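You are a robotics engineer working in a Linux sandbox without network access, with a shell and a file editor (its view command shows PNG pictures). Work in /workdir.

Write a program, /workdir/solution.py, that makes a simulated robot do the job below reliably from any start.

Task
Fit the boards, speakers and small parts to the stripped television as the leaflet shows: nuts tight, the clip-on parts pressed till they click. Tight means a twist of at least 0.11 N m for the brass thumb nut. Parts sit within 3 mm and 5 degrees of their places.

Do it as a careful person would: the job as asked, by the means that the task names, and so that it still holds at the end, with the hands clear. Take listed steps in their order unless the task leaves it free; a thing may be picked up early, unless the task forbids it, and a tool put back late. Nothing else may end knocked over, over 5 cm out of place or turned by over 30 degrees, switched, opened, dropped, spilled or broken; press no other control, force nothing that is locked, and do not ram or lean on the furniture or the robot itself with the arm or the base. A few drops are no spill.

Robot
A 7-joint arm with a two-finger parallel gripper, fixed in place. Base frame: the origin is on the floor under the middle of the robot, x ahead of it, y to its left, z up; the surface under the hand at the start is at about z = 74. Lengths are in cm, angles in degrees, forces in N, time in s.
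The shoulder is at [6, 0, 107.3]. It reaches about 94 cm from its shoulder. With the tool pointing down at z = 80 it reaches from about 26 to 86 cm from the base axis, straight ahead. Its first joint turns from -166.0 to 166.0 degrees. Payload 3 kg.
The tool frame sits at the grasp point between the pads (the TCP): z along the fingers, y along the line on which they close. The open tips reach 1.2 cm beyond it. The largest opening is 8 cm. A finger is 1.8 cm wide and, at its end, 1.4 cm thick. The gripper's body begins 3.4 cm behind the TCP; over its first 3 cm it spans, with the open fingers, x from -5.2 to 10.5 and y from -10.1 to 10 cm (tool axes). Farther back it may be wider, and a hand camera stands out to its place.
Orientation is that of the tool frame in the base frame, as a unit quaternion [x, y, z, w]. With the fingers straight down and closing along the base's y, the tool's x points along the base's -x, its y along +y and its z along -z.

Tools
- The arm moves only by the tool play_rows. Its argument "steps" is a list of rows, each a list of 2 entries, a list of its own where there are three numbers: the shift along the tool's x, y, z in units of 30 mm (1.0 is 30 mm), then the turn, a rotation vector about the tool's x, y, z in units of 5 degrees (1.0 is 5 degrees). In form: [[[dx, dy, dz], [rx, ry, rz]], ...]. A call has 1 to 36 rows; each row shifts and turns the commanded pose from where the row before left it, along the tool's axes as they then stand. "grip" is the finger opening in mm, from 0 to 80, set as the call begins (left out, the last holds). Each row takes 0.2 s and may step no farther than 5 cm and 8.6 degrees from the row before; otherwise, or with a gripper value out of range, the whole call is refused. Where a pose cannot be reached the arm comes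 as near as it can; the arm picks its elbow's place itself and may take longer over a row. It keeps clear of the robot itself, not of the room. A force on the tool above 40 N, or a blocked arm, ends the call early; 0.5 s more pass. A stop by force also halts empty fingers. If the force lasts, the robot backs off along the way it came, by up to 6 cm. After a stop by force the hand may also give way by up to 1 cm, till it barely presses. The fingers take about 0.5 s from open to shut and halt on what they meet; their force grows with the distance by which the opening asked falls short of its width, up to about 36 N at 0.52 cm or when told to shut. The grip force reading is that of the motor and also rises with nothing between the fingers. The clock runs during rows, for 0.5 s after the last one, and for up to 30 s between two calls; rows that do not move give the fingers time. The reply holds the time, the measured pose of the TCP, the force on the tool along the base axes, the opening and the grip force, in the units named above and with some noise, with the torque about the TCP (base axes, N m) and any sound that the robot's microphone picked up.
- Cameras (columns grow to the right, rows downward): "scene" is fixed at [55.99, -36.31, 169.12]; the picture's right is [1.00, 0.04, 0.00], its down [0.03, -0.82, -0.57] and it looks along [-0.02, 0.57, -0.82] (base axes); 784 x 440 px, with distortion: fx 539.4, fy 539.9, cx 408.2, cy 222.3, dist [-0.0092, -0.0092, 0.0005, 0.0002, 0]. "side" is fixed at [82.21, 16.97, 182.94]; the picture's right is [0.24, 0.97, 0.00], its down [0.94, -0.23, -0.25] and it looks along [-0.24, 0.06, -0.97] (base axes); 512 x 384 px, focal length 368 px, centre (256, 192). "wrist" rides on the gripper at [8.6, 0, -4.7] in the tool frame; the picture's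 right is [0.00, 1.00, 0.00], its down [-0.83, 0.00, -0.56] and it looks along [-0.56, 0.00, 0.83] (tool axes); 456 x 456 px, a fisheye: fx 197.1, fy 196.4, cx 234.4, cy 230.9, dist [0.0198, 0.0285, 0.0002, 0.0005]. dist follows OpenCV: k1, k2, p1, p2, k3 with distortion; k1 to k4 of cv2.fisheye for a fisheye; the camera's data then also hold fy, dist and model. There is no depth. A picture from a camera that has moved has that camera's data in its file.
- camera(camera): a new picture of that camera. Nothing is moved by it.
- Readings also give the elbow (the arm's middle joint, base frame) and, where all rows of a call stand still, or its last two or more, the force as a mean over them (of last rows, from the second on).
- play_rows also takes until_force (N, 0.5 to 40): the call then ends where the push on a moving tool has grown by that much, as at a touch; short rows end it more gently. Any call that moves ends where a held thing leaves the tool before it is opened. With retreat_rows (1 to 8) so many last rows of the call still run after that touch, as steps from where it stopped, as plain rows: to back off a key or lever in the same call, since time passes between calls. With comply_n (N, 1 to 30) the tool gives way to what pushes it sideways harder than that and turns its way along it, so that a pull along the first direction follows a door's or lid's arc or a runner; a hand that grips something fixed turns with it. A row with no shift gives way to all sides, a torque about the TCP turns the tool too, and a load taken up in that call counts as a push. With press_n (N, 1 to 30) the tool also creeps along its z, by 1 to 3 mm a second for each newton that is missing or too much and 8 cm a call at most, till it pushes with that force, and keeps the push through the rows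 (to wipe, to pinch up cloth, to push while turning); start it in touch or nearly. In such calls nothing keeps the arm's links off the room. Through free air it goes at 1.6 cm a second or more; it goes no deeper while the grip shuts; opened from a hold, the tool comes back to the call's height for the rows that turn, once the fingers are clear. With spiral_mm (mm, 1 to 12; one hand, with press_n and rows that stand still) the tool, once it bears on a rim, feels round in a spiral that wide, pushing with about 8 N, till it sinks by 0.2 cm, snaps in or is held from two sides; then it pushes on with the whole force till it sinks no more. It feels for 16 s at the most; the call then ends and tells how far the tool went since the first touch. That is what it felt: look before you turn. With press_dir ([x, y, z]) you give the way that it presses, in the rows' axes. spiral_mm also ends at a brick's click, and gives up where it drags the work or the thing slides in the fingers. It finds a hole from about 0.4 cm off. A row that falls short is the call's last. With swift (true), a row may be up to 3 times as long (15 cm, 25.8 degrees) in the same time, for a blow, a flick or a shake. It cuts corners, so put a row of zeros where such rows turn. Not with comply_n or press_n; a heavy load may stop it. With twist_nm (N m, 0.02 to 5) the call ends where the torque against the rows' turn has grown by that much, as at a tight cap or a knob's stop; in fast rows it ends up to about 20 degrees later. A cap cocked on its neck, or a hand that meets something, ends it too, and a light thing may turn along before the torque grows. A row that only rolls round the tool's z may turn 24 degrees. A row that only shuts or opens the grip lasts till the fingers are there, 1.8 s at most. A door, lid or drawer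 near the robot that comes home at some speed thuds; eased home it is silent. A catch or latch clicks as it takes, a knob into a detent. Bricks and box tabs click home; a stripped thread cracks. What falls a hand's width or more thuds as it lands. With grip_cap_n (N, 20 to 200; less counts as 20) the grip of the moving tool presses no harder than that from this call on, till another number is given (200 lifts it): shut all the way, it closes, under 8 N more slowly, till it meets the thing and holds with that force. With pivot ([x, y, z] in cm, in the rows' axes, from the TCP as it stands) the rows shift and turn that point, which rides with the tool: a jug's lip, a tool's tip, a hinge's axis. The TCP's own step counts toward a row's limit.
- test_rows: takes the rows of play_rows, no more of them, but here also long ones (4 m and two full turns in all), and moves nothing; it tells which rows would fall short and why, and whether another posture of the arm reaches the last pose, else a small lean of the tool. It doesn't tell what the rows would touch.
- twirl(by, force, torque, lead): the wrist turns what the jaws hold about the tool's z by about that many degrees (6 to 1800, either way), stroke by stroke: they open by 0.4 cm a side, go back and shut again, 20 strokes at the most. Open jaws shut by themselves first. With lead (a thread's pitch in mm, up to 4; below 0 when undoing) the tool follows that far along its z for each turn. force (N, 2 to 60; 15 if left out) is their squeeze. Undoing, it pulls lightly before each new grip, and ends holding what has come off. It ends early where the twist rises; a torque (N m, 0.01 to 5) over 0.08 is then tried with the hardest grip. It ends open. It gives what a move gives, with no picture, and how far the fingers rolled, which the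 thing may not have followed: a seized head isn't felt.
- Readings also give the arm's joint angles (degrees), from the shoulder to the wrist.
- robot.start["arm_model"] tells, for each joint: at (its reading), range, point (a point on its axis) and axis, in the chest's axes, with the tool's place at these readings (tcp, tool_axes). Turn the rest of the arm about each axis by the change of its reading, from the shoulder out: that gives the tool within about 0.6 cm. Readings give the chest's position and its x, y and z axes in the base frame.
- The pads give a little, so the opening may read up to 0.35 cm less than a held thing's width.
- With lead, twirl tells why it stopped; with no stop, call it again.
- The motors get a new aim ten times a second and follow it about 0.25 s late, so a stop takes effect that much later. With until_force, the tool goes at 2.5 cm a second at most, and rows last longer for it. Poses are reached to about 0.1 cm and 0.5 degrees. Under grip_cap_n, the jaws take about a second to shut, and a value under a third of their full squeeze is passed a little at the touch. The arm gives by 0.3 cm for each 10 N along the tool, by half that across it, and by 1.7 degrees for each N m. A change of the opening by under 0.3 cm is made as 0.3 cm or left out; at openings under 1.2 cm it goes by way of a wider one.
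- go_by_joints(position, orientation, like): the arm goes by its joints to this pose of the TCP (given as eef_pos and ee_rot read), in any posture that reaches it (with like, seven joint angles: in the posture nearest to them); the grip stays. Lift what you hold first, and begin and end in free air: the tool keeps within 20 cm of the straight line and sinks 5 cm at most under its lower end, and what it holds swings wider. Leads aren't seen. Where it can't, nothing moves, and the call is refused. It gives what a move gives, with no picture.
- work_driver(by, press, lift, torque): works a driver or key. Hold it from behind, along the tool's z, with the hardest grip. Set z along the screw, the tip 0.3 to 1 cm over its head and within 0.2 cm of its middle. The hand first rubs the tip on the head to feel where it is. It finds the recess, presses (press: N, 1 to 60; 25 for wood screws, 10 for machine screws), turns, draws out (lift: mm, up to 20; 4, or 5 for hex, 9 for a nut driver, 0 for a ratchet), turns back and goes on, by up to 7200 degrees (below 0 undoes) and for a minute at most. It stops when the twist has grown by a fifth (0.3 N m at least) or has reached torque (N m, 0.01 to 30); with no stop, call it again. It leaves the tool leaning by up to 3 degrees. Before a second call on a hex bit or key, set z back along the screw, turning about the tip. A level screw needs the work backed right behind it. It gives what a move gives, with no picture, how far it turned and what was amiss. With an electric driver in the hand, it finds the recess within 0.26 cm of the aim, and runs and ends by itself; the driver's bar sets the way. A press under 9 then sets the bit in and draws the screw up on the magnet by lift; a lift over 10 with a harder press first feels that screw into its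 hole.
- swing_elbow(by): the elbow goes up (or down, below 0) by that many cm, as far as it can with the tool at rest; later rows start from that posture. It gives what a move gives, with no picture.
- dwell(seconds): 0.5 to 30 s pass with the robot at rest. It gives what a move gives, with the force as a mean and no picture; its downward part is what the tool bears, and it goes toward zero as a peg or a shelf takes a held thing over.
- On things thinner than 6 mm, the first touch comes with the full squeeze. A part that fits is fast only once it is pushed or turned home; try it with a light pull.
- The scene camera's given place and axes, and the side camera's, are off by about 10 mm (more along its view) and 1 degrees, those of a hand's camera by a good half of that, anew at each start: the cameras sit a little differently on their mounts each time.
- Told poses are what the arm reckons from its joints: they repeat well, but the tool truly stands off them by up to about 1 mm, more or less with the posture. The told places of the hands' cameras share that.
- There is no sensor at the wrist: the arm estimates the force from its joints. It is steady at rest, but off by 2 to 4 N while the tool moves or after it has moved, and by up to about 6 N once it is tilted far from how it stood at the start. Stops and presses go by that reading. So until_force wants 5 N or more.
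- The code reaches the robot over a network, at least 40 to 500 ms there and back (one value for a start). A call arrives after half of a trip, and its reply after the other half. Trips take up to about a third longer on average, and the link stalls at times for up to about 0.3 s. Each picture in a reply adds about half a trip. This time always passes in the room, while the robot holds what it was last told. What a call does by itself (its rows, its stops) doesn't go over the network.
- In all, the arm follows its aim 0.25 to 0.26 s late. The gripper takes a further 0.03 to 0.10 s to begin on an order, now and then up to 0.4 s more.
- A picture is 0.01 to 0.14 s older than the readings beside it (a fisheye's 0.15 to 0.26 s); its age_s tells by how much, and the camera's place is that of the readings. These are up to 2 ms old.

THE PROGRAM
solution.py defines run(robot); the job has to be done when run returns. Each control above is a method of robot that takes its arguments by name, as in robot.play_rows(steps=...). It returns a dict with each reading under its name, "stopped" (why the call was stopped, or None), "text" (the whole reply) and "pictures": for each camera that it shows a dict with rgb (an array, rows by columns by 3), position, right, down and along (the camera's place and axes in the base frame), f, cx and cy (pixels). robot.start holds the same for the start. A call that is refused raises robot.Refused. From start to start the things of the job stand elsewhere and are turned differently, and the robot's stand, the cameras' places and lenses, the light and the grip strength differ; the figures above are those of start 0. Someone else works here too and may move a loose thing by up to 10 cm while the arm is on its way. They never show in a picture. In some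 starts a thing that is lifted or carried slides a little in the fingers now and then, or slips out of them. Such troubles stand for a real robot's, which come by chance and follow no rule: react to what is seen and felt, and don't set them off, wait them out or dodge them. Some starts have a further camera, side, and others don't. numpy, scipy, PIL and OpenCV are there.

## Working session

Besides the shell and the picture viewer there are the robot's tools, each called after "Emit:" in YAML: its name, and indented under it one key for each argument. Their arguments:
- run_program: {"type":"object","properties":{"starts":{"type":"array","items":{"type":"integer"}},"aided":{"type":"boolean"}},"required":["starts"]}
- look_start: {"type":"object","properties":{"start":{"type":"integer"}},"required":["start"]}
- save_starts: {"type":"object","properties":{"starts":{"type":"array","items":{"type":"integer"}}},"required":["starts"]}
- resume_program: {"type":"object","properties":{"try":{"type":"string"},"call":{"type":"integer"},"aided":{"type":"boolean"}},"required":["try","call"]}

Start 0 reads:
t: 0.0
eef_pos: [24.65, 45.42, 104.05]
ee_rot: [-0.001, 1.0, 0.001, 0.0]
contact_force: [0.0, 0.0, 0.0]
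moment: [0.0, 0.0, 0.0]
gripper_width: 8.0
finger_force: 0.1
joint angles: [67.6, -7.7, 0.1, 132.2, 0.0, 55.4, 67.6]
elbow: [7.5, 3.71, 139.71]
chest position: [0.01, -0.0, 107.31]
chest axes: [[1.0, 0.0, 0.0], [0.0, 1.0, 0.0], [0.0, 0.0, 1.0]]
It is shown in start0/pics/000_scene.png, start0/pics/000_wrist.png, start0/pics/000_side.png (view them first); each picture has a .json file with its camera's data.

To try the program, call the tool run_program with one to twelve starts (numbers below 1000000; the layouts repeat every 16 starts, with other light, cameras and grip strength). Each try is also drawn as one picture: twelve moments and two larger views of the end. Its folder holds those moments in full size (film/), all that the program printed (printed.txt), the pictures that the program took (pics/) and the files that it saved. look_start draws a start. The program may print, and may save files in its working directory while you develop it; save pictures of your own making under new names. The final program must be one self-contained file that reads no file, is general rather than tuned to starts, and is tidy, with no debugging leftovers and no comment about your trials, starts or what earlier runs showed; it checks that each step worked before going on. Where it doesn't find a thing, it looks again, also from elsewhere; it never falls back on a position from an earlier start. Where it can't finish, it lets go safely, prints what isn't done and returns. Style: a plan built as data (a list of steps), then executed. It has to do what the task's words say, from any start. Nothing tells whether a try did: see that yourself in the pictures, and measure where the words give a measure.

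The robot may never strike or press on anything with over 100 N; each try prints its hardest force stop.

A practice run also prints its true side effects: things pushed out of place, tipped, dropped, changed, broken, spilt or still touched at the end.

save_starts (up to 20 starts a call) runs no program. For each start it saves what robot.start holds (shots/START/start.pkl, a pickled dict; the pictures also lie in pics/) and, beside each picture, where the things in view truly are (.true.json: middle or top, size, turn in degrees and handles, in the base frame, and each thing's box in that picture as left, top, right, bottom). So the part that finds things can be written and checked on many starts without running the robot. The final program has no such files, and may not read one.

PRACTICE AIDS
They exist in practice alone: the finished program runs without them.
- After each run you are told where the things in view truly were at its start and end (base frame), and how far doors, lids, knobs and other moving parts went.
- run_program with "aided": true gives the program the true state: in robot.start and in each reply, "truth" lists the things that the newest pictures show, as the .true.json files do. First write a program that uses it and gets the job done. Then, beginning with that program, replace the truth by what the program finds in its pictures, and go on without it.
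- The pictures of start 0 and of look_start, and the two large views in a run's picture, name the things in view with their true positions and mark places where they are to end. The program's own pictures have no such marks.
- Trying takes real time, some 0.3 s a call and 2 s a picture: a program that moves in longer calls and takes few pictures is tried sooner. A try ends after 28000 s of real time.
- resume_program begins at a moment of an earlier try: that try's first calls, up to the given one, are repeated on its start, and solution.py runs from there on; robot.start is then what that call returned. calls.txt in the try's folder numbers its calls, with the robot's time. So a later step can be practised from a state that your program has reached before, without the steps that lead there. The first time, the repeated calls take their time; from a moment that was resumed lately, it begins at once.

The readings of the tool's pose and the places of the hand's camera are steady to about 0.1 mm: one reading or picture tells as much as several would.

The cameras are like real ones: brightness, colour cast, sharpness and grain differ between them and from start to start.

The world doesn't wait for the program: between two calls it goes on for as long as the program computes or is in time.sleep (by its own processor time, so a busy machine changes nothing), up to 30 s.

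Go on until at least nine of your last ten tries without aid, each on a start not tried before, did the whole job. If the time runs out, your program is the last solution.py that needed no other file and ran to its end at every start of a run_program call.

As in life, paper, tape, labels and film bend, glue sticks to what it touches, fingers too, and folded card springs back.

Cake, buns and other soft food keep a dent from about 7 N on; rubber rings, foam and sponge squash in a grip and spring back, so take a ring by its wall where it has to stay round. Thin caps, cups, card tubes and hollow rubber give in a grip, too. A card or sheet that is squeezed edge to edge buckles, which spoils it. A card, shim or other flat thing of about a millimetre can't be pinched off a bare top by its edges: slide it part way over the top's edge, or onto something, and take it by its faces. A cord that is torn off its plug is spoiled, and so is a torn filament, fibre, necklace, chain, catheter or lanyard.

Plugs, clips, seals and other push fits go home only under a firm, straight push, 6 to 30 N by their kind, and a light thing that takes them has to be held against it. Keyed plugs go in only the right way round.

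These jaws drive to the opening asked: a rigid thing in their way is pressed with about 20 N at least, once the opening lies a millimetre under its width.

```bash
cd /workdir; ls -laR . | head -50; cat start0/pics/*.json; nproc; free -g; python3 -c "import cv2, scipy, numpy; print(cv2.__version__, scipy.__version__, numpy.__version__)"; python3 --version; pip list 2>/dev/null
```

```text
.:
total 16
drwxr-xr-x  4 agent agent 4096 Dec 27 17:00 .
drwxr-xr-x 22 root  root  4096 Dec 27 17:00 ..
drwxr-xr-x  2 agent agent 4096 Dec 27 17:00 pics
drwxr-xr-x  3 agent agent 4096 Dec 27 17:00 start0

./pics:
total 8
drwxr-xr-x 2 agent agent 4096 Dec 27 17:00 .
drwxr-xr-x 4 agent agent 4096 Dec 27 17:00 ..

./start0:
total 12
drwxr-xr-x 3 agent agent 4096 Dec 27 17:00 .
drwxr-xr-x 4 agent agent 4096 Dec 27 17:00 ..
drwxr-xr-x 2 agent agent 4096 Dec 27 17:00 pics

./start0/pics:
total 1212
drwxr-xr-x 2 agent agent   4096 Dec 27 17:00 .
drwxr-xr-x 3 agent agent   4096 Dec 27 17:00 ..
-rw-r--r-- 1 agent agent    274 Jan  1  1970 000_scene.json
-rw-r--r-- 1 agent agent 587034 Jan  1  1970 000_scene.png
-rw-r--r-- 1 agent agent    193 Jan  1  1970 000_side.json
-rw-r--r-- 1 agent agent 290835 Jan  1  1970 000_side.png
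-rw-r--r-- 1 agent agent    268 Jan  1  1970 000_wrist.json
-rw-r--r-- 1 agent agent 332069 Jan  1  1970 000_wrist.png
{"position": [55.99, -36.31, 169.12], "right": [0.9992, 0.0401, 0.0], "down": [0.0329, -0.8188, -0.5732], "along": [-0.023, 0.5727, -0.8194], "f": 539.4, "cx": 408.2, "cy": 222.3, "fy": 539.9, "dist": [-0.0092, -0.0092, 0.0005, 0.0002, 0], "model": "radial", "age_s": 0.092}{"position": [82.21, 16.97, 182.94], "right": [0.2366, 0.9716, 0.0], "down": [0.9406, -0.229, -0.2508], "along": [-0.2436, 0.0593, -0.968], "f": 368.4, "cx": 256.0, "cy": 192.0, "age_s": 0.089}{"position": [16.04, 45.52, 108.72], "right": [-0.0029, 1.0, 0.0035], "down": [0.8264, 0.0005, 0.5632], "along": [0.5632, 0.0046, -0.8264], "f": 197.1, "cx": 234.4, "cy": 230.9, "fy": 196.4, "dist": [0.0198, 0.0285, 0.0002, 0.0005], "model": "fisheye", "age_s": 0.217}2
               total        used        free      shared  buff/cache   available
Mem:               3           0           3           0           0           3
Swap:              0           0           0
4.12.0 1.16.1 2.3.5
Python 3.13.15
```

View /workdir/start0/pics/000_scene.png

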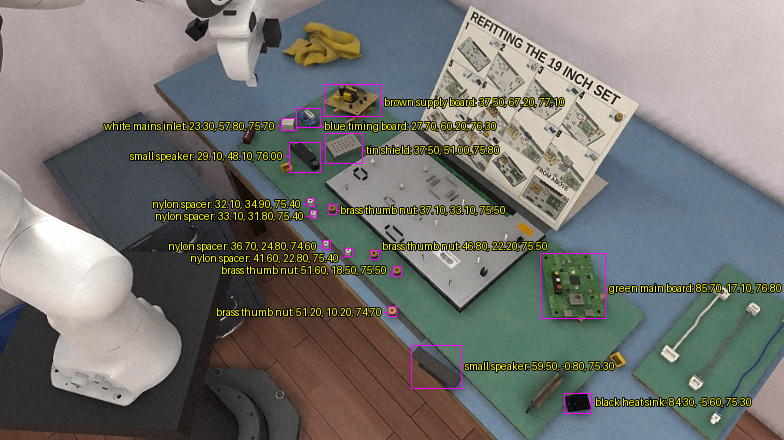

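View /workdir/start0/pics/000_wrist.png

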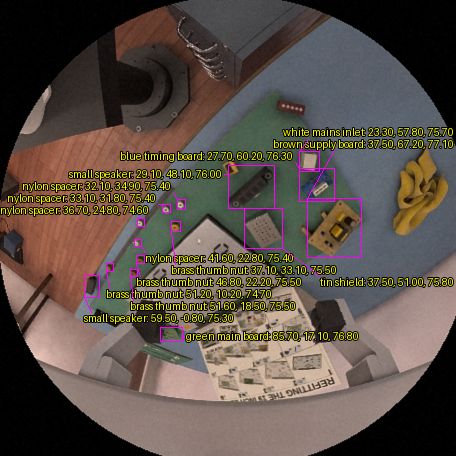

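View /workdir/start0/pics/000_side.png

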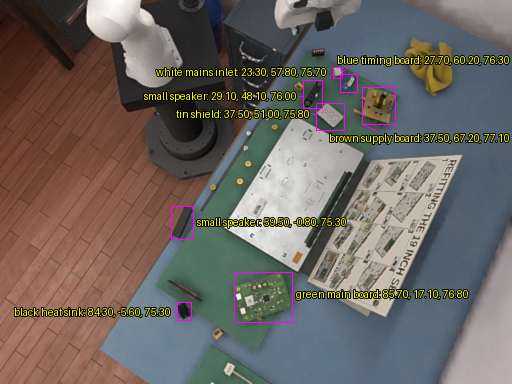

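Emit:
save_starts:
  starts: [0,1,2,3,4,5,6,7,8,9,10,11,12,13,14,15]

```text
shots/0: start.pkl, pics/000_scene.true.json, pics/000_wrist.true.json, pics/000_side.true.json
shots/1: start.pkl, pics/000_scene.true.json, pics/000_wrist.true.json, pics/000_side.true.json
shots/2: start.pkl, pics/000_scene.true.json, pics/000_wrist.true.json, pics/000_side.true.json
shots/3: start.pkl, pics/000_scene.true.json, pics/000_wrist.true.json, pics/000_side.true.json
shots/4: start.pkl, pics/000_scene.true.json, pics/000_wrist.true.json, pics/000_side.true.json
shots/5: start.pkl, pics/000_scene.true.json, pics/000_wrist.true.json, pics/000_side.true.json
shots/6: start.pkl, pics/000_scene.true.json, pics/000_wrist.true.json, pics/000_side.true.json
shots/7: start.pkl, pics/000_scene.true.json, pics/000_wrist.true.json, pics/000_side.true.json
shots/8: start.pkl, pics/000_scene.true.json, pics/000_wrist.true.json, pics/000_side.true.json
shots/9: start.pkl, pics/000_scene.true.json, pics/000_wrist.true.json, pics/000_side.true.json
shots/10: start.pkl, pics/000_scene.true.json, pics/000_wrist.true.json, pics/000_side.true.json
shots/11: start.pkl, pics/000_scene.true.json, pics/000_wrist.true.json, pics/000_side.true.json
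shots/12: start.pkl, pics/000_scene.true.json, pics/000_wrist.true.json, pics/000_side.true.json
shots/13: start.pkl, pics/000_scene.true.json, pics/000_wrist.true.json, pics/000_side.true.json
shots/14: start.pkl, pics/000_scene.true.json, pics/000_wrist.true.json, pics/000_side.true.json
shots/15: start.pkl, pics/000_scene.true.json, pics/000_wrist.true.json, pics/000_side.true.json
```

```bash
cd /workdir; ls -R shots/0 shots/1; cat shots/0/pics/000_scene.true.json; echo; python3 -c "
import pickle
d=pickle.load(open('shots/0/start.pkl','rb'))
for k,v in d.items():
    if k=='pictures':
        for c,p in v.items(): print(c,{a:(b if a!='rgb' else b.shape) for a,b in p.items()})
    else: print(k,v)
"
```

```text
shots/0:
pics
start.pkl

shots/0/pics:
000_scene.json
000_scene.png
000_scene.true.json
000_side.json
000_side.png
000_side.true.json
000_wrist.json
000_wrist.png
000_wrist.true.json

shots/1:
pics
start.pkl

shots/1/pics:
000_scene.json
000_scene.png
000_scene.true.json
000_side.json
000_side.png
000_side.true.json
000_wrist.json
000_wrist.png
000_wrist.true.json
{"time_s": 0.0, "things": [{"name": "nylon spacer", "centre": [36.7, 24.8, 74.6], "size": [1.2, 1.2, 1.2], "yaw": 81.0, "tilt": 0, "foot_top_z": [74.0, 75.2], "box": [323, 240, 330, 249]}, {"name": "nylon spacer", "centre": [33.1, 31.8, 75.4], "size": [1.2, 1.2, 1.2], "yaw": -127.0, "tilt": 0, "foot_top_z": [74.8, 76.0], "box": [310, 210, 316, 218]}, {"name": "nylon spacer", "centre": [41.6, 22.8, 75.4], "size": [1.2, 1.2, 1.2], "yaw": -68.0, "tilt": 0, "foot_top_z": [74.8, 76.0], "box": [345, 248, 352, 256]}, {"name": "nylon spacer", "centre": [32.1, 34.9, 75.4], "size": [1.2, 1.2, 1.2], "yaw": 172.0, "tilt": 0, "foot_top_z": [74.8, 76.0], "box": [307, 198, 314, 206]}, {"name": "green main board",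 "centre": [85.7, 17.1, 76.8], "size": [14.0, 10.0, 2.0], "yaw": -87.0, "tilt": 0, "foot_top_z": [75.8, 77.8], "box": [540, 253, 605, 318]}, {"name": "blue timing board", "centre": [27.7, 60.2, 76.3], "size": [5.6, 3.4, 1.1], "yaw": -45.0, "tilt": 0, "foot_top_z": [75.8, 76.9], "box": [296, 108, 320, 127]}, {"name": "brass thumb nut", "centre": [37.1, 33.1, 75.5], "size": [1.6, 1.6, 1.4], "yaw": -71.0, "tilt": 0, "foot_top_z": [74.8, 76.2], "box": [328, 204, 336, 214]}, {"name": "brass thumb nut", "centre": [46.8, 22.2, 75.5], "size": [1.6, 1.6, 1.4], "yaw": 22.0, "tilt": 0, "foot_top_z": [74.8, 76.2], "box": [370, 250, 378, 259]}, {"name": "brass thumb nut", "centre": [51.2, 10.2, 74.7], "size": [1.6, 1.6, 1.4], "yaw": 68.0, "tilt": 0, "foot_top_z": [74.0, 75.4], "box": [388, 306, 396, 316]}, {"name": "brass thumb nut", "centre": [51.6, 18.5, 75.5], "size": [1.6, 1.6, 1.4], "yaw": 4.0, "tilt": 0, "foot_top_z": [74.8, 76.2], "box": [393, 266, 401, 276]}, {"name": "black heat sink", "centre": [84.3, -5.6, 75.3], "size": [4.2, 2.6, 1.6], "yaw": 11.0, "tilt": 13, "foot_top_z": [74.0, 76.5], "box": [564, 393, 591, 413]}, {"name": "brown supply board", "centre": [37.5, 67.2, 77.1], "size": [11.2, 8.8, 2.6], "yaw": -32.0, "tilt": 9, "foot_top_z": [74.8, 79.4], "box": [324, 84, 380, 116]}, {"name": "tin shield", "centre": [37.5, 51.0, 75.8], "size": [7.0, 4.8, 2.0], "yaw": 32.0, "tilt": 0, "foot_top_z": [74.8, 76.8], "box": [325, 133, 362, 163]}, {"name": "small speaker", "centre": [29.1, 48.1, 76.0], "size": [9.4, 2.6, 2.4], "yaw": -45.0, "tilt": 0, "foot_top_z": [74.8, 77.2], "box": [289, 142, 320, 172]}, {"name": "small speaker", "centre": [59.5, -0.8, 75.3], "size": [9.4, 2.6, 2.4], "yaw": 144.0, "tilt": 90, "foot_top_z": [74.0, 76.6], "box": [411, 345, 461, 388]}, {"name":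 "white mains inlet", "centre": [23.3, 57.8, 75.7], "size": [2.8, 1.8, 2.2], "yaw": 179.0, "tilt": 90, "foot_top_z": [74.8, 76.6], "box": [281, 118, 296, 130]}]}
stopped None
text t: 0.0
eef_pos: [24.65, 45.42, 104.05]
ee_rot: [-0.001, 1.0, 0.001, 0.0]
contact_force: [0.0, 0.0, 0.0]
moment: [0.0, 0.0, 0.0]
gripper_width: 8.0
finger_force: 0.1
joint angles: [67.6, -7.7, 0.1, 132.2, 0.0, 55.4, 67.6]
elbow: [7.5, 3.71, 139.71]
chest position: [0.01, -0.0, 107.31]
chest axes: [[1.0, 0.0, 0.0], [0.0, 1.0, 0.0], [0.0, 0.0, 1.0]]
t 0.0
eef_pos [24.65, 45.42, 104.05]
ee_rot [-0.001, 1.0, 0.001, 0.0]
contact_force [0.0, 0.0, 0.0]
moment [0.0, 0.0, 0.0]
gripper_width 8.0
finger_force 0.1
joint angles [67.6, -7.7, 0.1, 132.2, 0.0, 55.4, 67.6]
elbow [7.5, 3.71, 139.71]
chest position [0.01, -0.0, 107.31]
chest axes [[1.0, 0.0, 0.0], [0.0, 1.0, 0.0], [0.0, 0.0, 1.0]]
scene {'position': array([ 55.99, -36.31, 169.12]), 'right': array([0.9992, 0.0401, 0.    ]), 'down': array([ 0.0329, -0.8188, -0.5732]), 'along': array([-0.023 ,  0.5727, -0.8194]), 'f': 539.4, 'cx': 408.2, 'cy': 222.3, 'fy': 539.9, 'dist': array([-0.0092, -0.0092,  0.0005,  0.0002,  0.    ]), 'model': 'radial', 'age_s': 0.092, 'rgb': (440, 784, 3)}
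wrist {'position': array([ 16.04,  45.52, 108.72]), 'right': array([-0.0029,  1.    ,  0.0035]), 'down': array([8.264e-01, 5.000e-04, 5.632e-01]), 'along': array([ 0.5632,  0.0046, -0.8264]), 'f': 197.1, 'cx': 234.4, 'cy': 230.9, 'fy': 196.4, 'dist': array([0.0198, 0.0285, 0.0002, 0.0005]), 'model': 'fisheye', 'age_s': 0.217, 'rgb': (456, 456, 3)}
side {'position': array([ 82.21,  16.97, 182.94]), 'right': array([0.2366, 0.9716, 0.    ]), 'down': array([ 0.9406, -0.229 , -0.2508]), 'along': array([-0.2436,  0.0593, -0.968 ]), 'f': 368.4, 'cx': 256.0, 'cy': 192.0, 'age_s': 0.089, 'rgb': (384, 512, 3)}
arm_model {'at': [67.63, -7.66, 0.05, 132.2, 0.03, 55.39, 67.62], 'range': [[-164.0, 164.0], [-99.0, 99.0], [-164.0, 164.0], [6.0, 174.0], [-164.0, 164.0], [-33.0, 179.0], [-209.0, 119.0]], 'point': [[6.0, 0.0, 0.0], [6.0, 0.0, 0.0], [4.4, -3.89, 31.32], [7.5, 3.67, 32.42], [21.29, 37.26, 17.44], [21.29, 37.26, 17.44], [24.64, 45.41, 6.75]], 'axis': [[0.0, 0.0, 1.0], [-0.9248, 0.3805, 0.0], [-0.0507, -0.1232, 0.9911], [-0.9251, 0.3797, -0.0001], [0.3128, 0.762, -0.567], [-0.925, 0.38, 0.0003], [0.0002, 0.0012, -1.0]], 'slides': [False, False, False, False, False, False, False], 'tcp': [24.64, 45.42, -3.25], 'tool_axes': [[-1.0, -0.0009, -0.0002], [-0.0009, 1.0, 0.0012], [0.0002, 0.0012, -1.0]]}
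```

```bash
cd /workdir; mkdir -p v; python3 -c "
from PIL import Image
im=Image.open('shots/0/pics/000_scene.png'); 
im.resize((1568,880),Image.LANCZOS).save('v/a.png')
im.crop((410,0,650,240)).resize((1200,1200),Image.LANCZOS).save('v/b.png')
"
```

```text
(no output)
```

View /workdir/v/a.png

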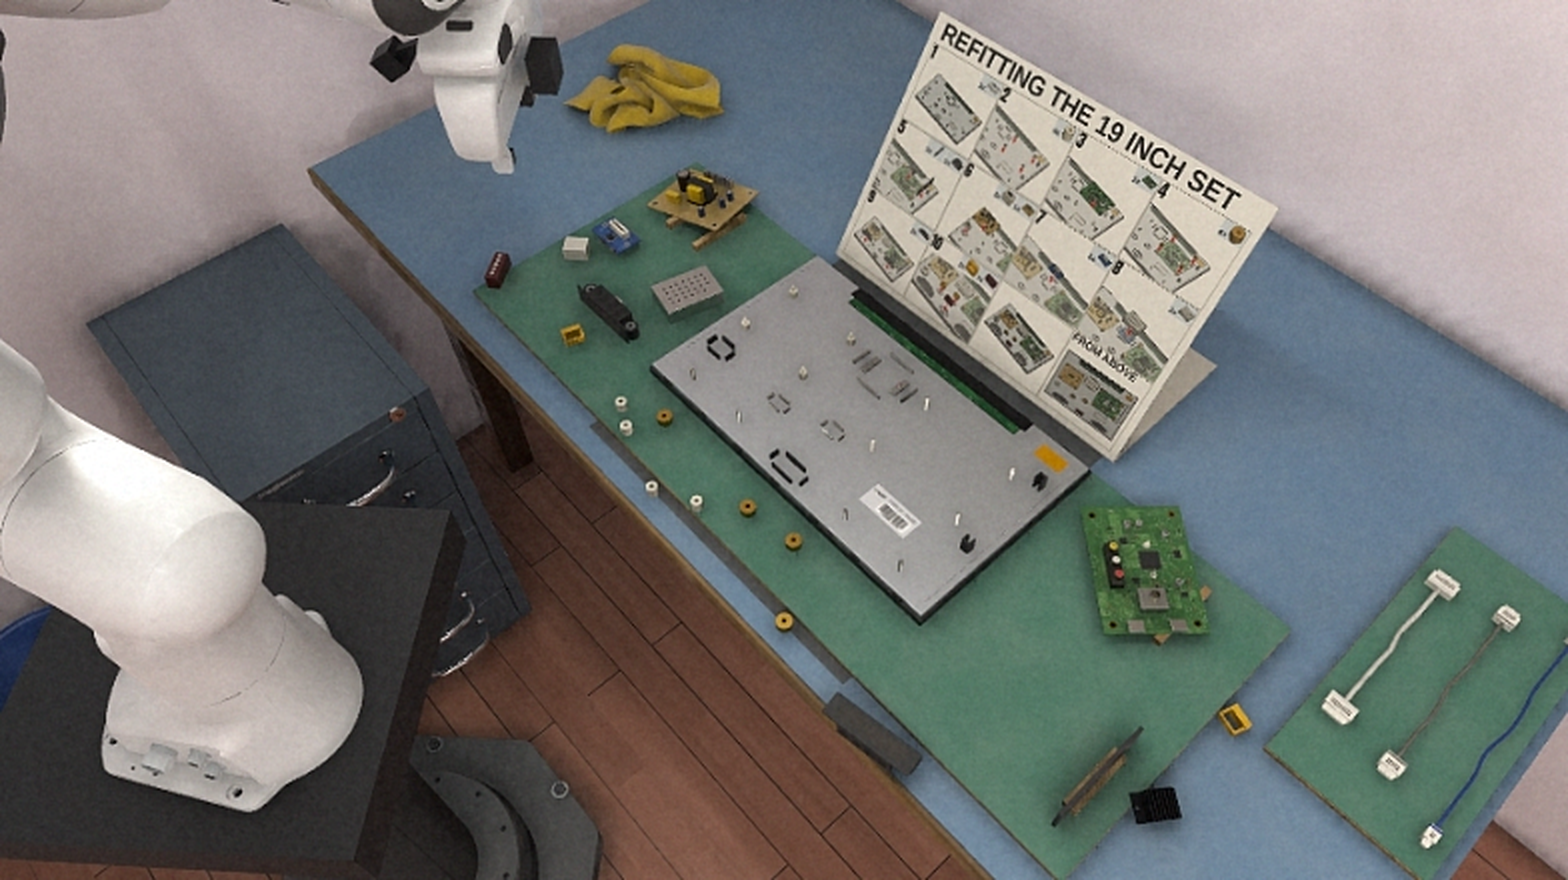

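View /workdir/v/b.png

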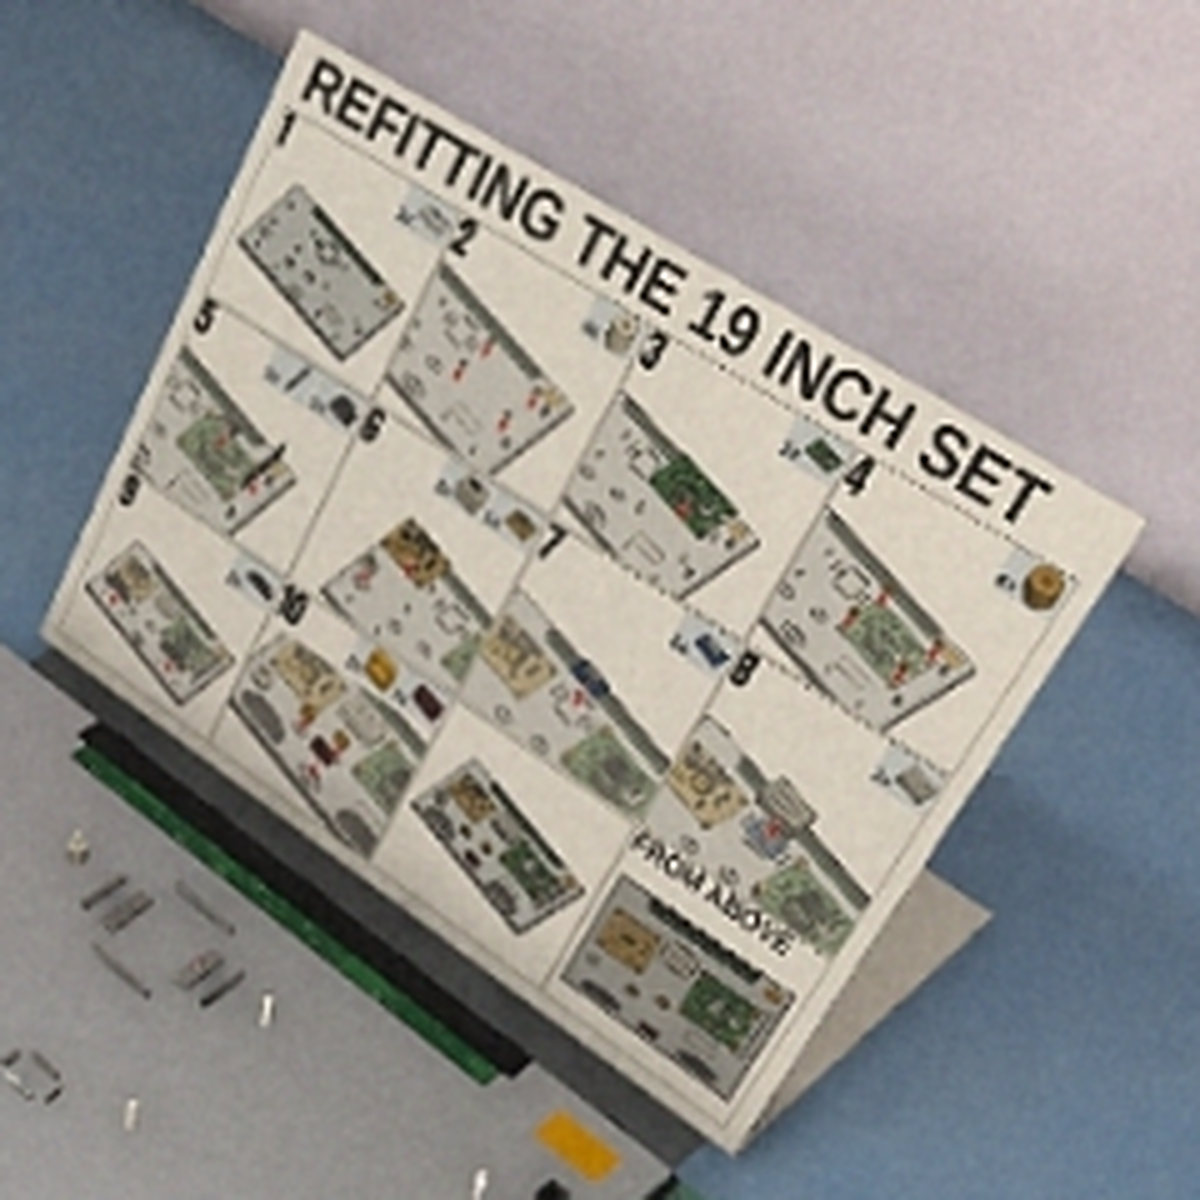

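```bash
cd /workdir; python3 -c "
from PIL import Image
for g in range(4):
    W=Image.new('RGB',(1568,880))
    for i in range(4):
        im=Image.open(f'shots/{g*4+i}/pics/000_scene.png'); print(im.size)
        W.paste(im,((i%2)*784,(i//2)*440))
    W.save(f'v/g{g}.png')
"
python3 -c "
import json,glob,os
for s in range(16):
    print('---',s, os.listdir(f'shots/{s}/pics'))
    seen={}
    for c in ['scene','side','wrist']:
        f=f'shots/{s}/pics/000_{c}.true.json'
        if not os.path.exists(f): continue
        for t in json.load(open(f))['things']:
            seen[(t['name'],tuple(t['centre']))]=t
    for k,t in sorted(seen.items()): print('  ',t['name'],t['centre'],t['size'],t['yaw'],t['tilt'],t['foot_top_z'],[k for k in t if k not in ('name','centre','size','yaw','tilt','foot_top_z','box')])
" > v/truth.txt; head -70 v/truth.txt; grep -v -e '^---' v/truth.txt | sed 's/\[.*//' | sort | uniq -c
```

```text
(784, 440)
(784, 440)
(784, 440)
(784, 440)
(784, 440)
(784, 440)
(784, 440)
(784, 440)
(784, 440)
(784, 440)
(784, 440)
(784, 440)
(784, 440)
(784, 440)
(784, 440)
(784, 440)
--- 0 ['000_wrist.true.json', '000_scene.png', '000_side.true.json', '000_wrist.json', '000_scene.json', '000_scene.true.json', '000_wrist.png', '000_side.json', '000_side.png']
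   black heat sink [84.3, -5.6, 75.3] [4.2, 2.6, 1.6] 11.0 13 [74.0, 76.5] []
   blue timing board [27.7, 60.2, 76.3] [5.6, 3.4, 1.1] -45.0 0 [75.8, 76.9] []
   brass thumb nut [37.1, 33.1, 75.5] [1.6, 1.6, 1.4] -71.0 0 [74.8, 76.2] []
   brass thumb nut [46.8, 22.2, 75.5] [1.6, 1.6, 1.4] 22.0 0 [74.8, 76.2] []
   brass thumb nut [51.2, 10.2, 74.7] [1.6, 1.6, 1.4] 68.0 0 [74.0, 75.4] []
   brass thumb nut [51.6, 18.5, 75.5] [1.6, 1.6, 1.4] 4.0 0 [74.8, 76.2] []
   brown supply board [37.5, 67.2, 77.1] [11.2, 8.8, 2.6] -32.0 9 [74.8, 79.4] []
   green main board [85.7, 17.1, 76.8] [14.0, 10.0, 2.0] -87.0 0 [75.8, 77.8] []
   nylon spacer [32.1, 34.9, 75.4] [1.2, 1.2, 1.2] 172.0 0 [74.8, 76.0] []
   nylon spacer [33.1, 31.8, 75.4] [1.2, 1.2, 1.2] -127.0 0 [74.8, 76.0] []
   nylon spacer [36.7, 24.8, 74.6] [1.2, 1.2, 1.2] 81.0 0 [74.0, 75.2] []
   nylon spacer [41.6, 22.8, 75.4] [1.2, 1.2, 1.2] -68.0 0 [74.8, 76.0] []
   small speaker [29.1, 48.1, 76.0] [9.4, 2.6, 2.4] -45.0 0 [74.8, 77.2] []
   small speaker [59.5, -0.8, 75.3] [9.4, 2.6, 2.4] 144.0 90 [74.0, 76.6] []
   tin shield [37.5, 51.0, 75.8] [7.0, 4.8, 2.0] 32.0 0 [74.8, 76.8] []
   white mains inlet [23.3, 57.8, 75.7] [2.8, 1.8, 2.2] 179.0 90 [74.8, 76.6] []
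--- 1 ['000_wrist.true.json', '000_scene.png', '000_side.true.json', '000_wrist.json', '000_scene.json', '000_scene.true.json', '000_wrist.png', '000_side.json', '000_side.png']
   black heat sink [56.0, -31.8, 75.6] [4.2, 2.6, 1.6] 79.0 0 [74.8, 76.4] []
   blue timing board [57.2, 43.0, 76.3] [5.6, 3.4, 1.1] -90.0 0 [75.8, 76.9] []
   brass thumb nut [37.9, -15.6, 74.7] [1.6, 1.6, 1.4] -22.0 0 [74.0, 75.4] []
   brass thumb nut [38.9, 10.5, 74.7] [1.6, 1.6, 1.4] -133.0 0 [74.0, 75.4] []
   brass thumb nut [41.3, 2.9, 75.5] [1.6, 1.6, 1.4] 47.0 0 [74.8, 76.2] []
   brass thumb nut [42.7, -13.2, 75.5] [1.6, 1.6, 1.4] 84.0 0 [74.8, 76.2] []
   brown supply board [67.1, 42.7, 76.8] [11.2, 8.8, 2.6] -172.0 9 [74.8, 78.9] []
   green main board [72.2, -33.4, 76.5] [14.0, 10.0, 2.0] -169.0 11 [74.0, 79.0] []
   nylon spacer [38.1, 18.3, 74.6] [1.2, 1.2, 1.2] -81.0 0 [74.0, 75.2] []
   nylon spacer [38.9, -10.2, 74.6] [1.2, 1.2, 1.2] -150.0 0 [74.0, 75.2] []
   nylon spacer [44.6, -7.9, 75.4] [1.2, 1.2, 1.2] 156.0 0 [74.8, 76.0] []
   nylon spacer [45.6, 21.6, 75.4] [1.2, 1.2, 1.2] 172.0 0 [74.8, 76.0] []
   small speaker [39.0, -31.9, 75.9] [9.4, 2.6, 2.4] -113.0 13 [74.0, 77.7] []
   small speaker [53.0, 33.5, 76.0] [9.4, 2.6, 2.4] -94.0 0 [74.8, 77.2] []
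   tin shield [65.2, 29.3, 75.8] [7.0, 4.8, 2.0] 157.0 0 [74.8, 76.8] []
   white mains inlet [46.8, 32.2, 75.7] [2.8, 1.8, 2.2] 151.0 90 [74.8, 76.6] []
--- 2 ['000_wrist.true.json', '000_scene.png', '000_side.true.json', '000_wrist.json', '000_scene.json', '000_scene.true.json', '000_wrist.png', '000_side.json', '000_side.png']
   black heat sink [75.2, 28.1, 75.6] [4.2, 2.6, 1.6] -35.0 0 [74.8, 76.4] []
   blue timing board [20.6, 67.3, 76.3] [5.6, 3.4, 1.1] -45.0 0 [75.8, 76.9] []
   brass thumb nut [34.6, 30.5, 75.5] [1.6, 1.6, 1.4] 180.0 0 [74.8, 76.2] []
   brass thumb nut [38.2, 23.2, 74.7] [1.6, 1.6, 1.4] 73.0 0 [74.0, 75.4] []
   brass thumb nut [39.8, 30.3, 75.5] [1.6, 1.6, 1.4] 71.0 0 [74.8, 76.2] []
   brass thumb nut [47.9, 22.7, 75.5] [1.6, 1.6, 1.4] 122.0 0 [74.8, 76.2] []
   brown supply board [33.3, 72.9, 77.1] [11.2, 8.8, 2.6] -138.0 0 [75.8, 78.4] []
   green main board [85.5, 16.3, 76.2] [14.0, 10.0, 2.0] -129.0 8 [74.5, 77.9] []
   nylon spacer [22.8, 37.9, 74.6] [1.2, 1.2, 1.2] -48.0 0 [74.0, 75.2] []
   nylon spacer [29.2, 35.6, 75.4] [1.2, 1.2, 1.2] 41.0 0 [74.8, 76.0] []
   nylon spacer [32.5, 27.7, 74.6] [1.2, 1.2, 1.2] 9.0 0 [74.0, 75.2] []
   nylon spacer [36.1, 25.7, 74.6] [1.2, 1.2, 1.2] 28.0 0 [74.0, 75.2] []
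   small speaker [22.0, 55.2, 76.0] [9.4, 2.6, 2.4] -45.0 0 [74.8, 77.2] []
   small speaker [55.3, 4.4, 75.3] [9.4, 2.6, 2.4] 148.0 90 [74.0, 76.6] []
   tin shield [27.7, 59.5, 75.8] [7.0, 4.8, 2.0] -45.0 0 [74.8, 76.8] []
   white mains inlet [18.5, 61.5, 75.7] [2.8, 1.8, 2.2] 47.0 90 [74.8, 76.6] []
--- 3 ['000_wrist.true.json', '000_scene.png', '000_side.true.json', '000_wrist.json', '000_scene.json', '000_scene.true.json', '000_wrist.png', '000_side.json', '000_side.png']
   black heat sink [57.0, 8.1, 75.6] [4.2, 2.6, 1.6] -122.0 0 [74.8, 76.4] []
   blue timing board [20.6, 67.3, 76.3] [5.6, 3.4, 1.1] -45.0 0 [75.8, 76.9] []
   brass thumb nut [24.9, 42.1, 75.5] [1.6, 1.6, 1.4] -151.0 0 [74.8, 76.2] []
   brass thumb nut [41.2, 19.4, 74.7] [1.6, 1.6, 1.4] -126.0 0 [74.0, 75.4] []
   brass thumb nut [46.1, 19.0, 75.5] [1.6, 1.6, 1.4] -27.0 0 [74.8, 76.2] []
   brass thumb nut [53.8, 16.3, 75.5] [1.6, 1.6, 1.4] 0.0 0 [74.8, 76.2] []
   brown supply board [37.2, 68.7, 76.8] [11.2, 8.8, 2.6] -62.0 6 [74.8, 78.8] []
   green main board [87.8, 17.6, 76.4] [14.0, 10.0, 2.0] 161.0 4 [74.8, 78.0] []
   nylon spacer [29.9, 32.2, 74.6] [1.2, 1.2, 1.2] -143.0 0 [74.0, 75.2] []
   nylon spacer [34.9, 34.6, 75.4] [1.2, 1.2, 1.2] 76.0 0 [74.8, 76.0] []
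   nylon spacer [38.1, 31.3, 75.4] [1.2, 1.2, 1.2] -107.0 0 [74.8, 76.0] []
   nylon spacer [38.5, 22.6, 74.6] [1.2, 1.2, 1.2] 29.0 0 [74.0, 75.2] []
   small speaker [22.0, 55.2, 76.0] [9.4, 2.6, 2.4] -45.0 0 [74.8, 77.2] []
   small speaker [65.4, 12.4, 76.0] [9.4, 2.6, 2.4] -45.0 0 [74.8, 77.2] []
   tin shield [28.6, 60.5, 75.8] [7.0, 4.8, 2.0] -81.0 0 [74.8, 76.8] []
   white mains inlet [16.0, 61.4, 75.7] [2.8, 1.8, 2.2] -45.0 90 [74.8, 76.6] []
--- 4 ['000_wrist.true.json', '000_scene.png', '000_side.true.json', '000_wrist.json', '000_scene.json', '000_scene.true.json', '000_wrist.png', '000_side.json', '000_side.png']
   black heat sink [68.2, 22.1, 75.6] [4.2, 2.6, 1.6] 43.0 0 [74.8, 76.4] []
     16    black heat sink 
     16    blue timing board 
     64    brass thumb nut 
     16    brown supply board 
     16    green main board 
     64    nylon spacer 
     32    small speaker 
     16    tin shield 
     16    white mains inlet 
```

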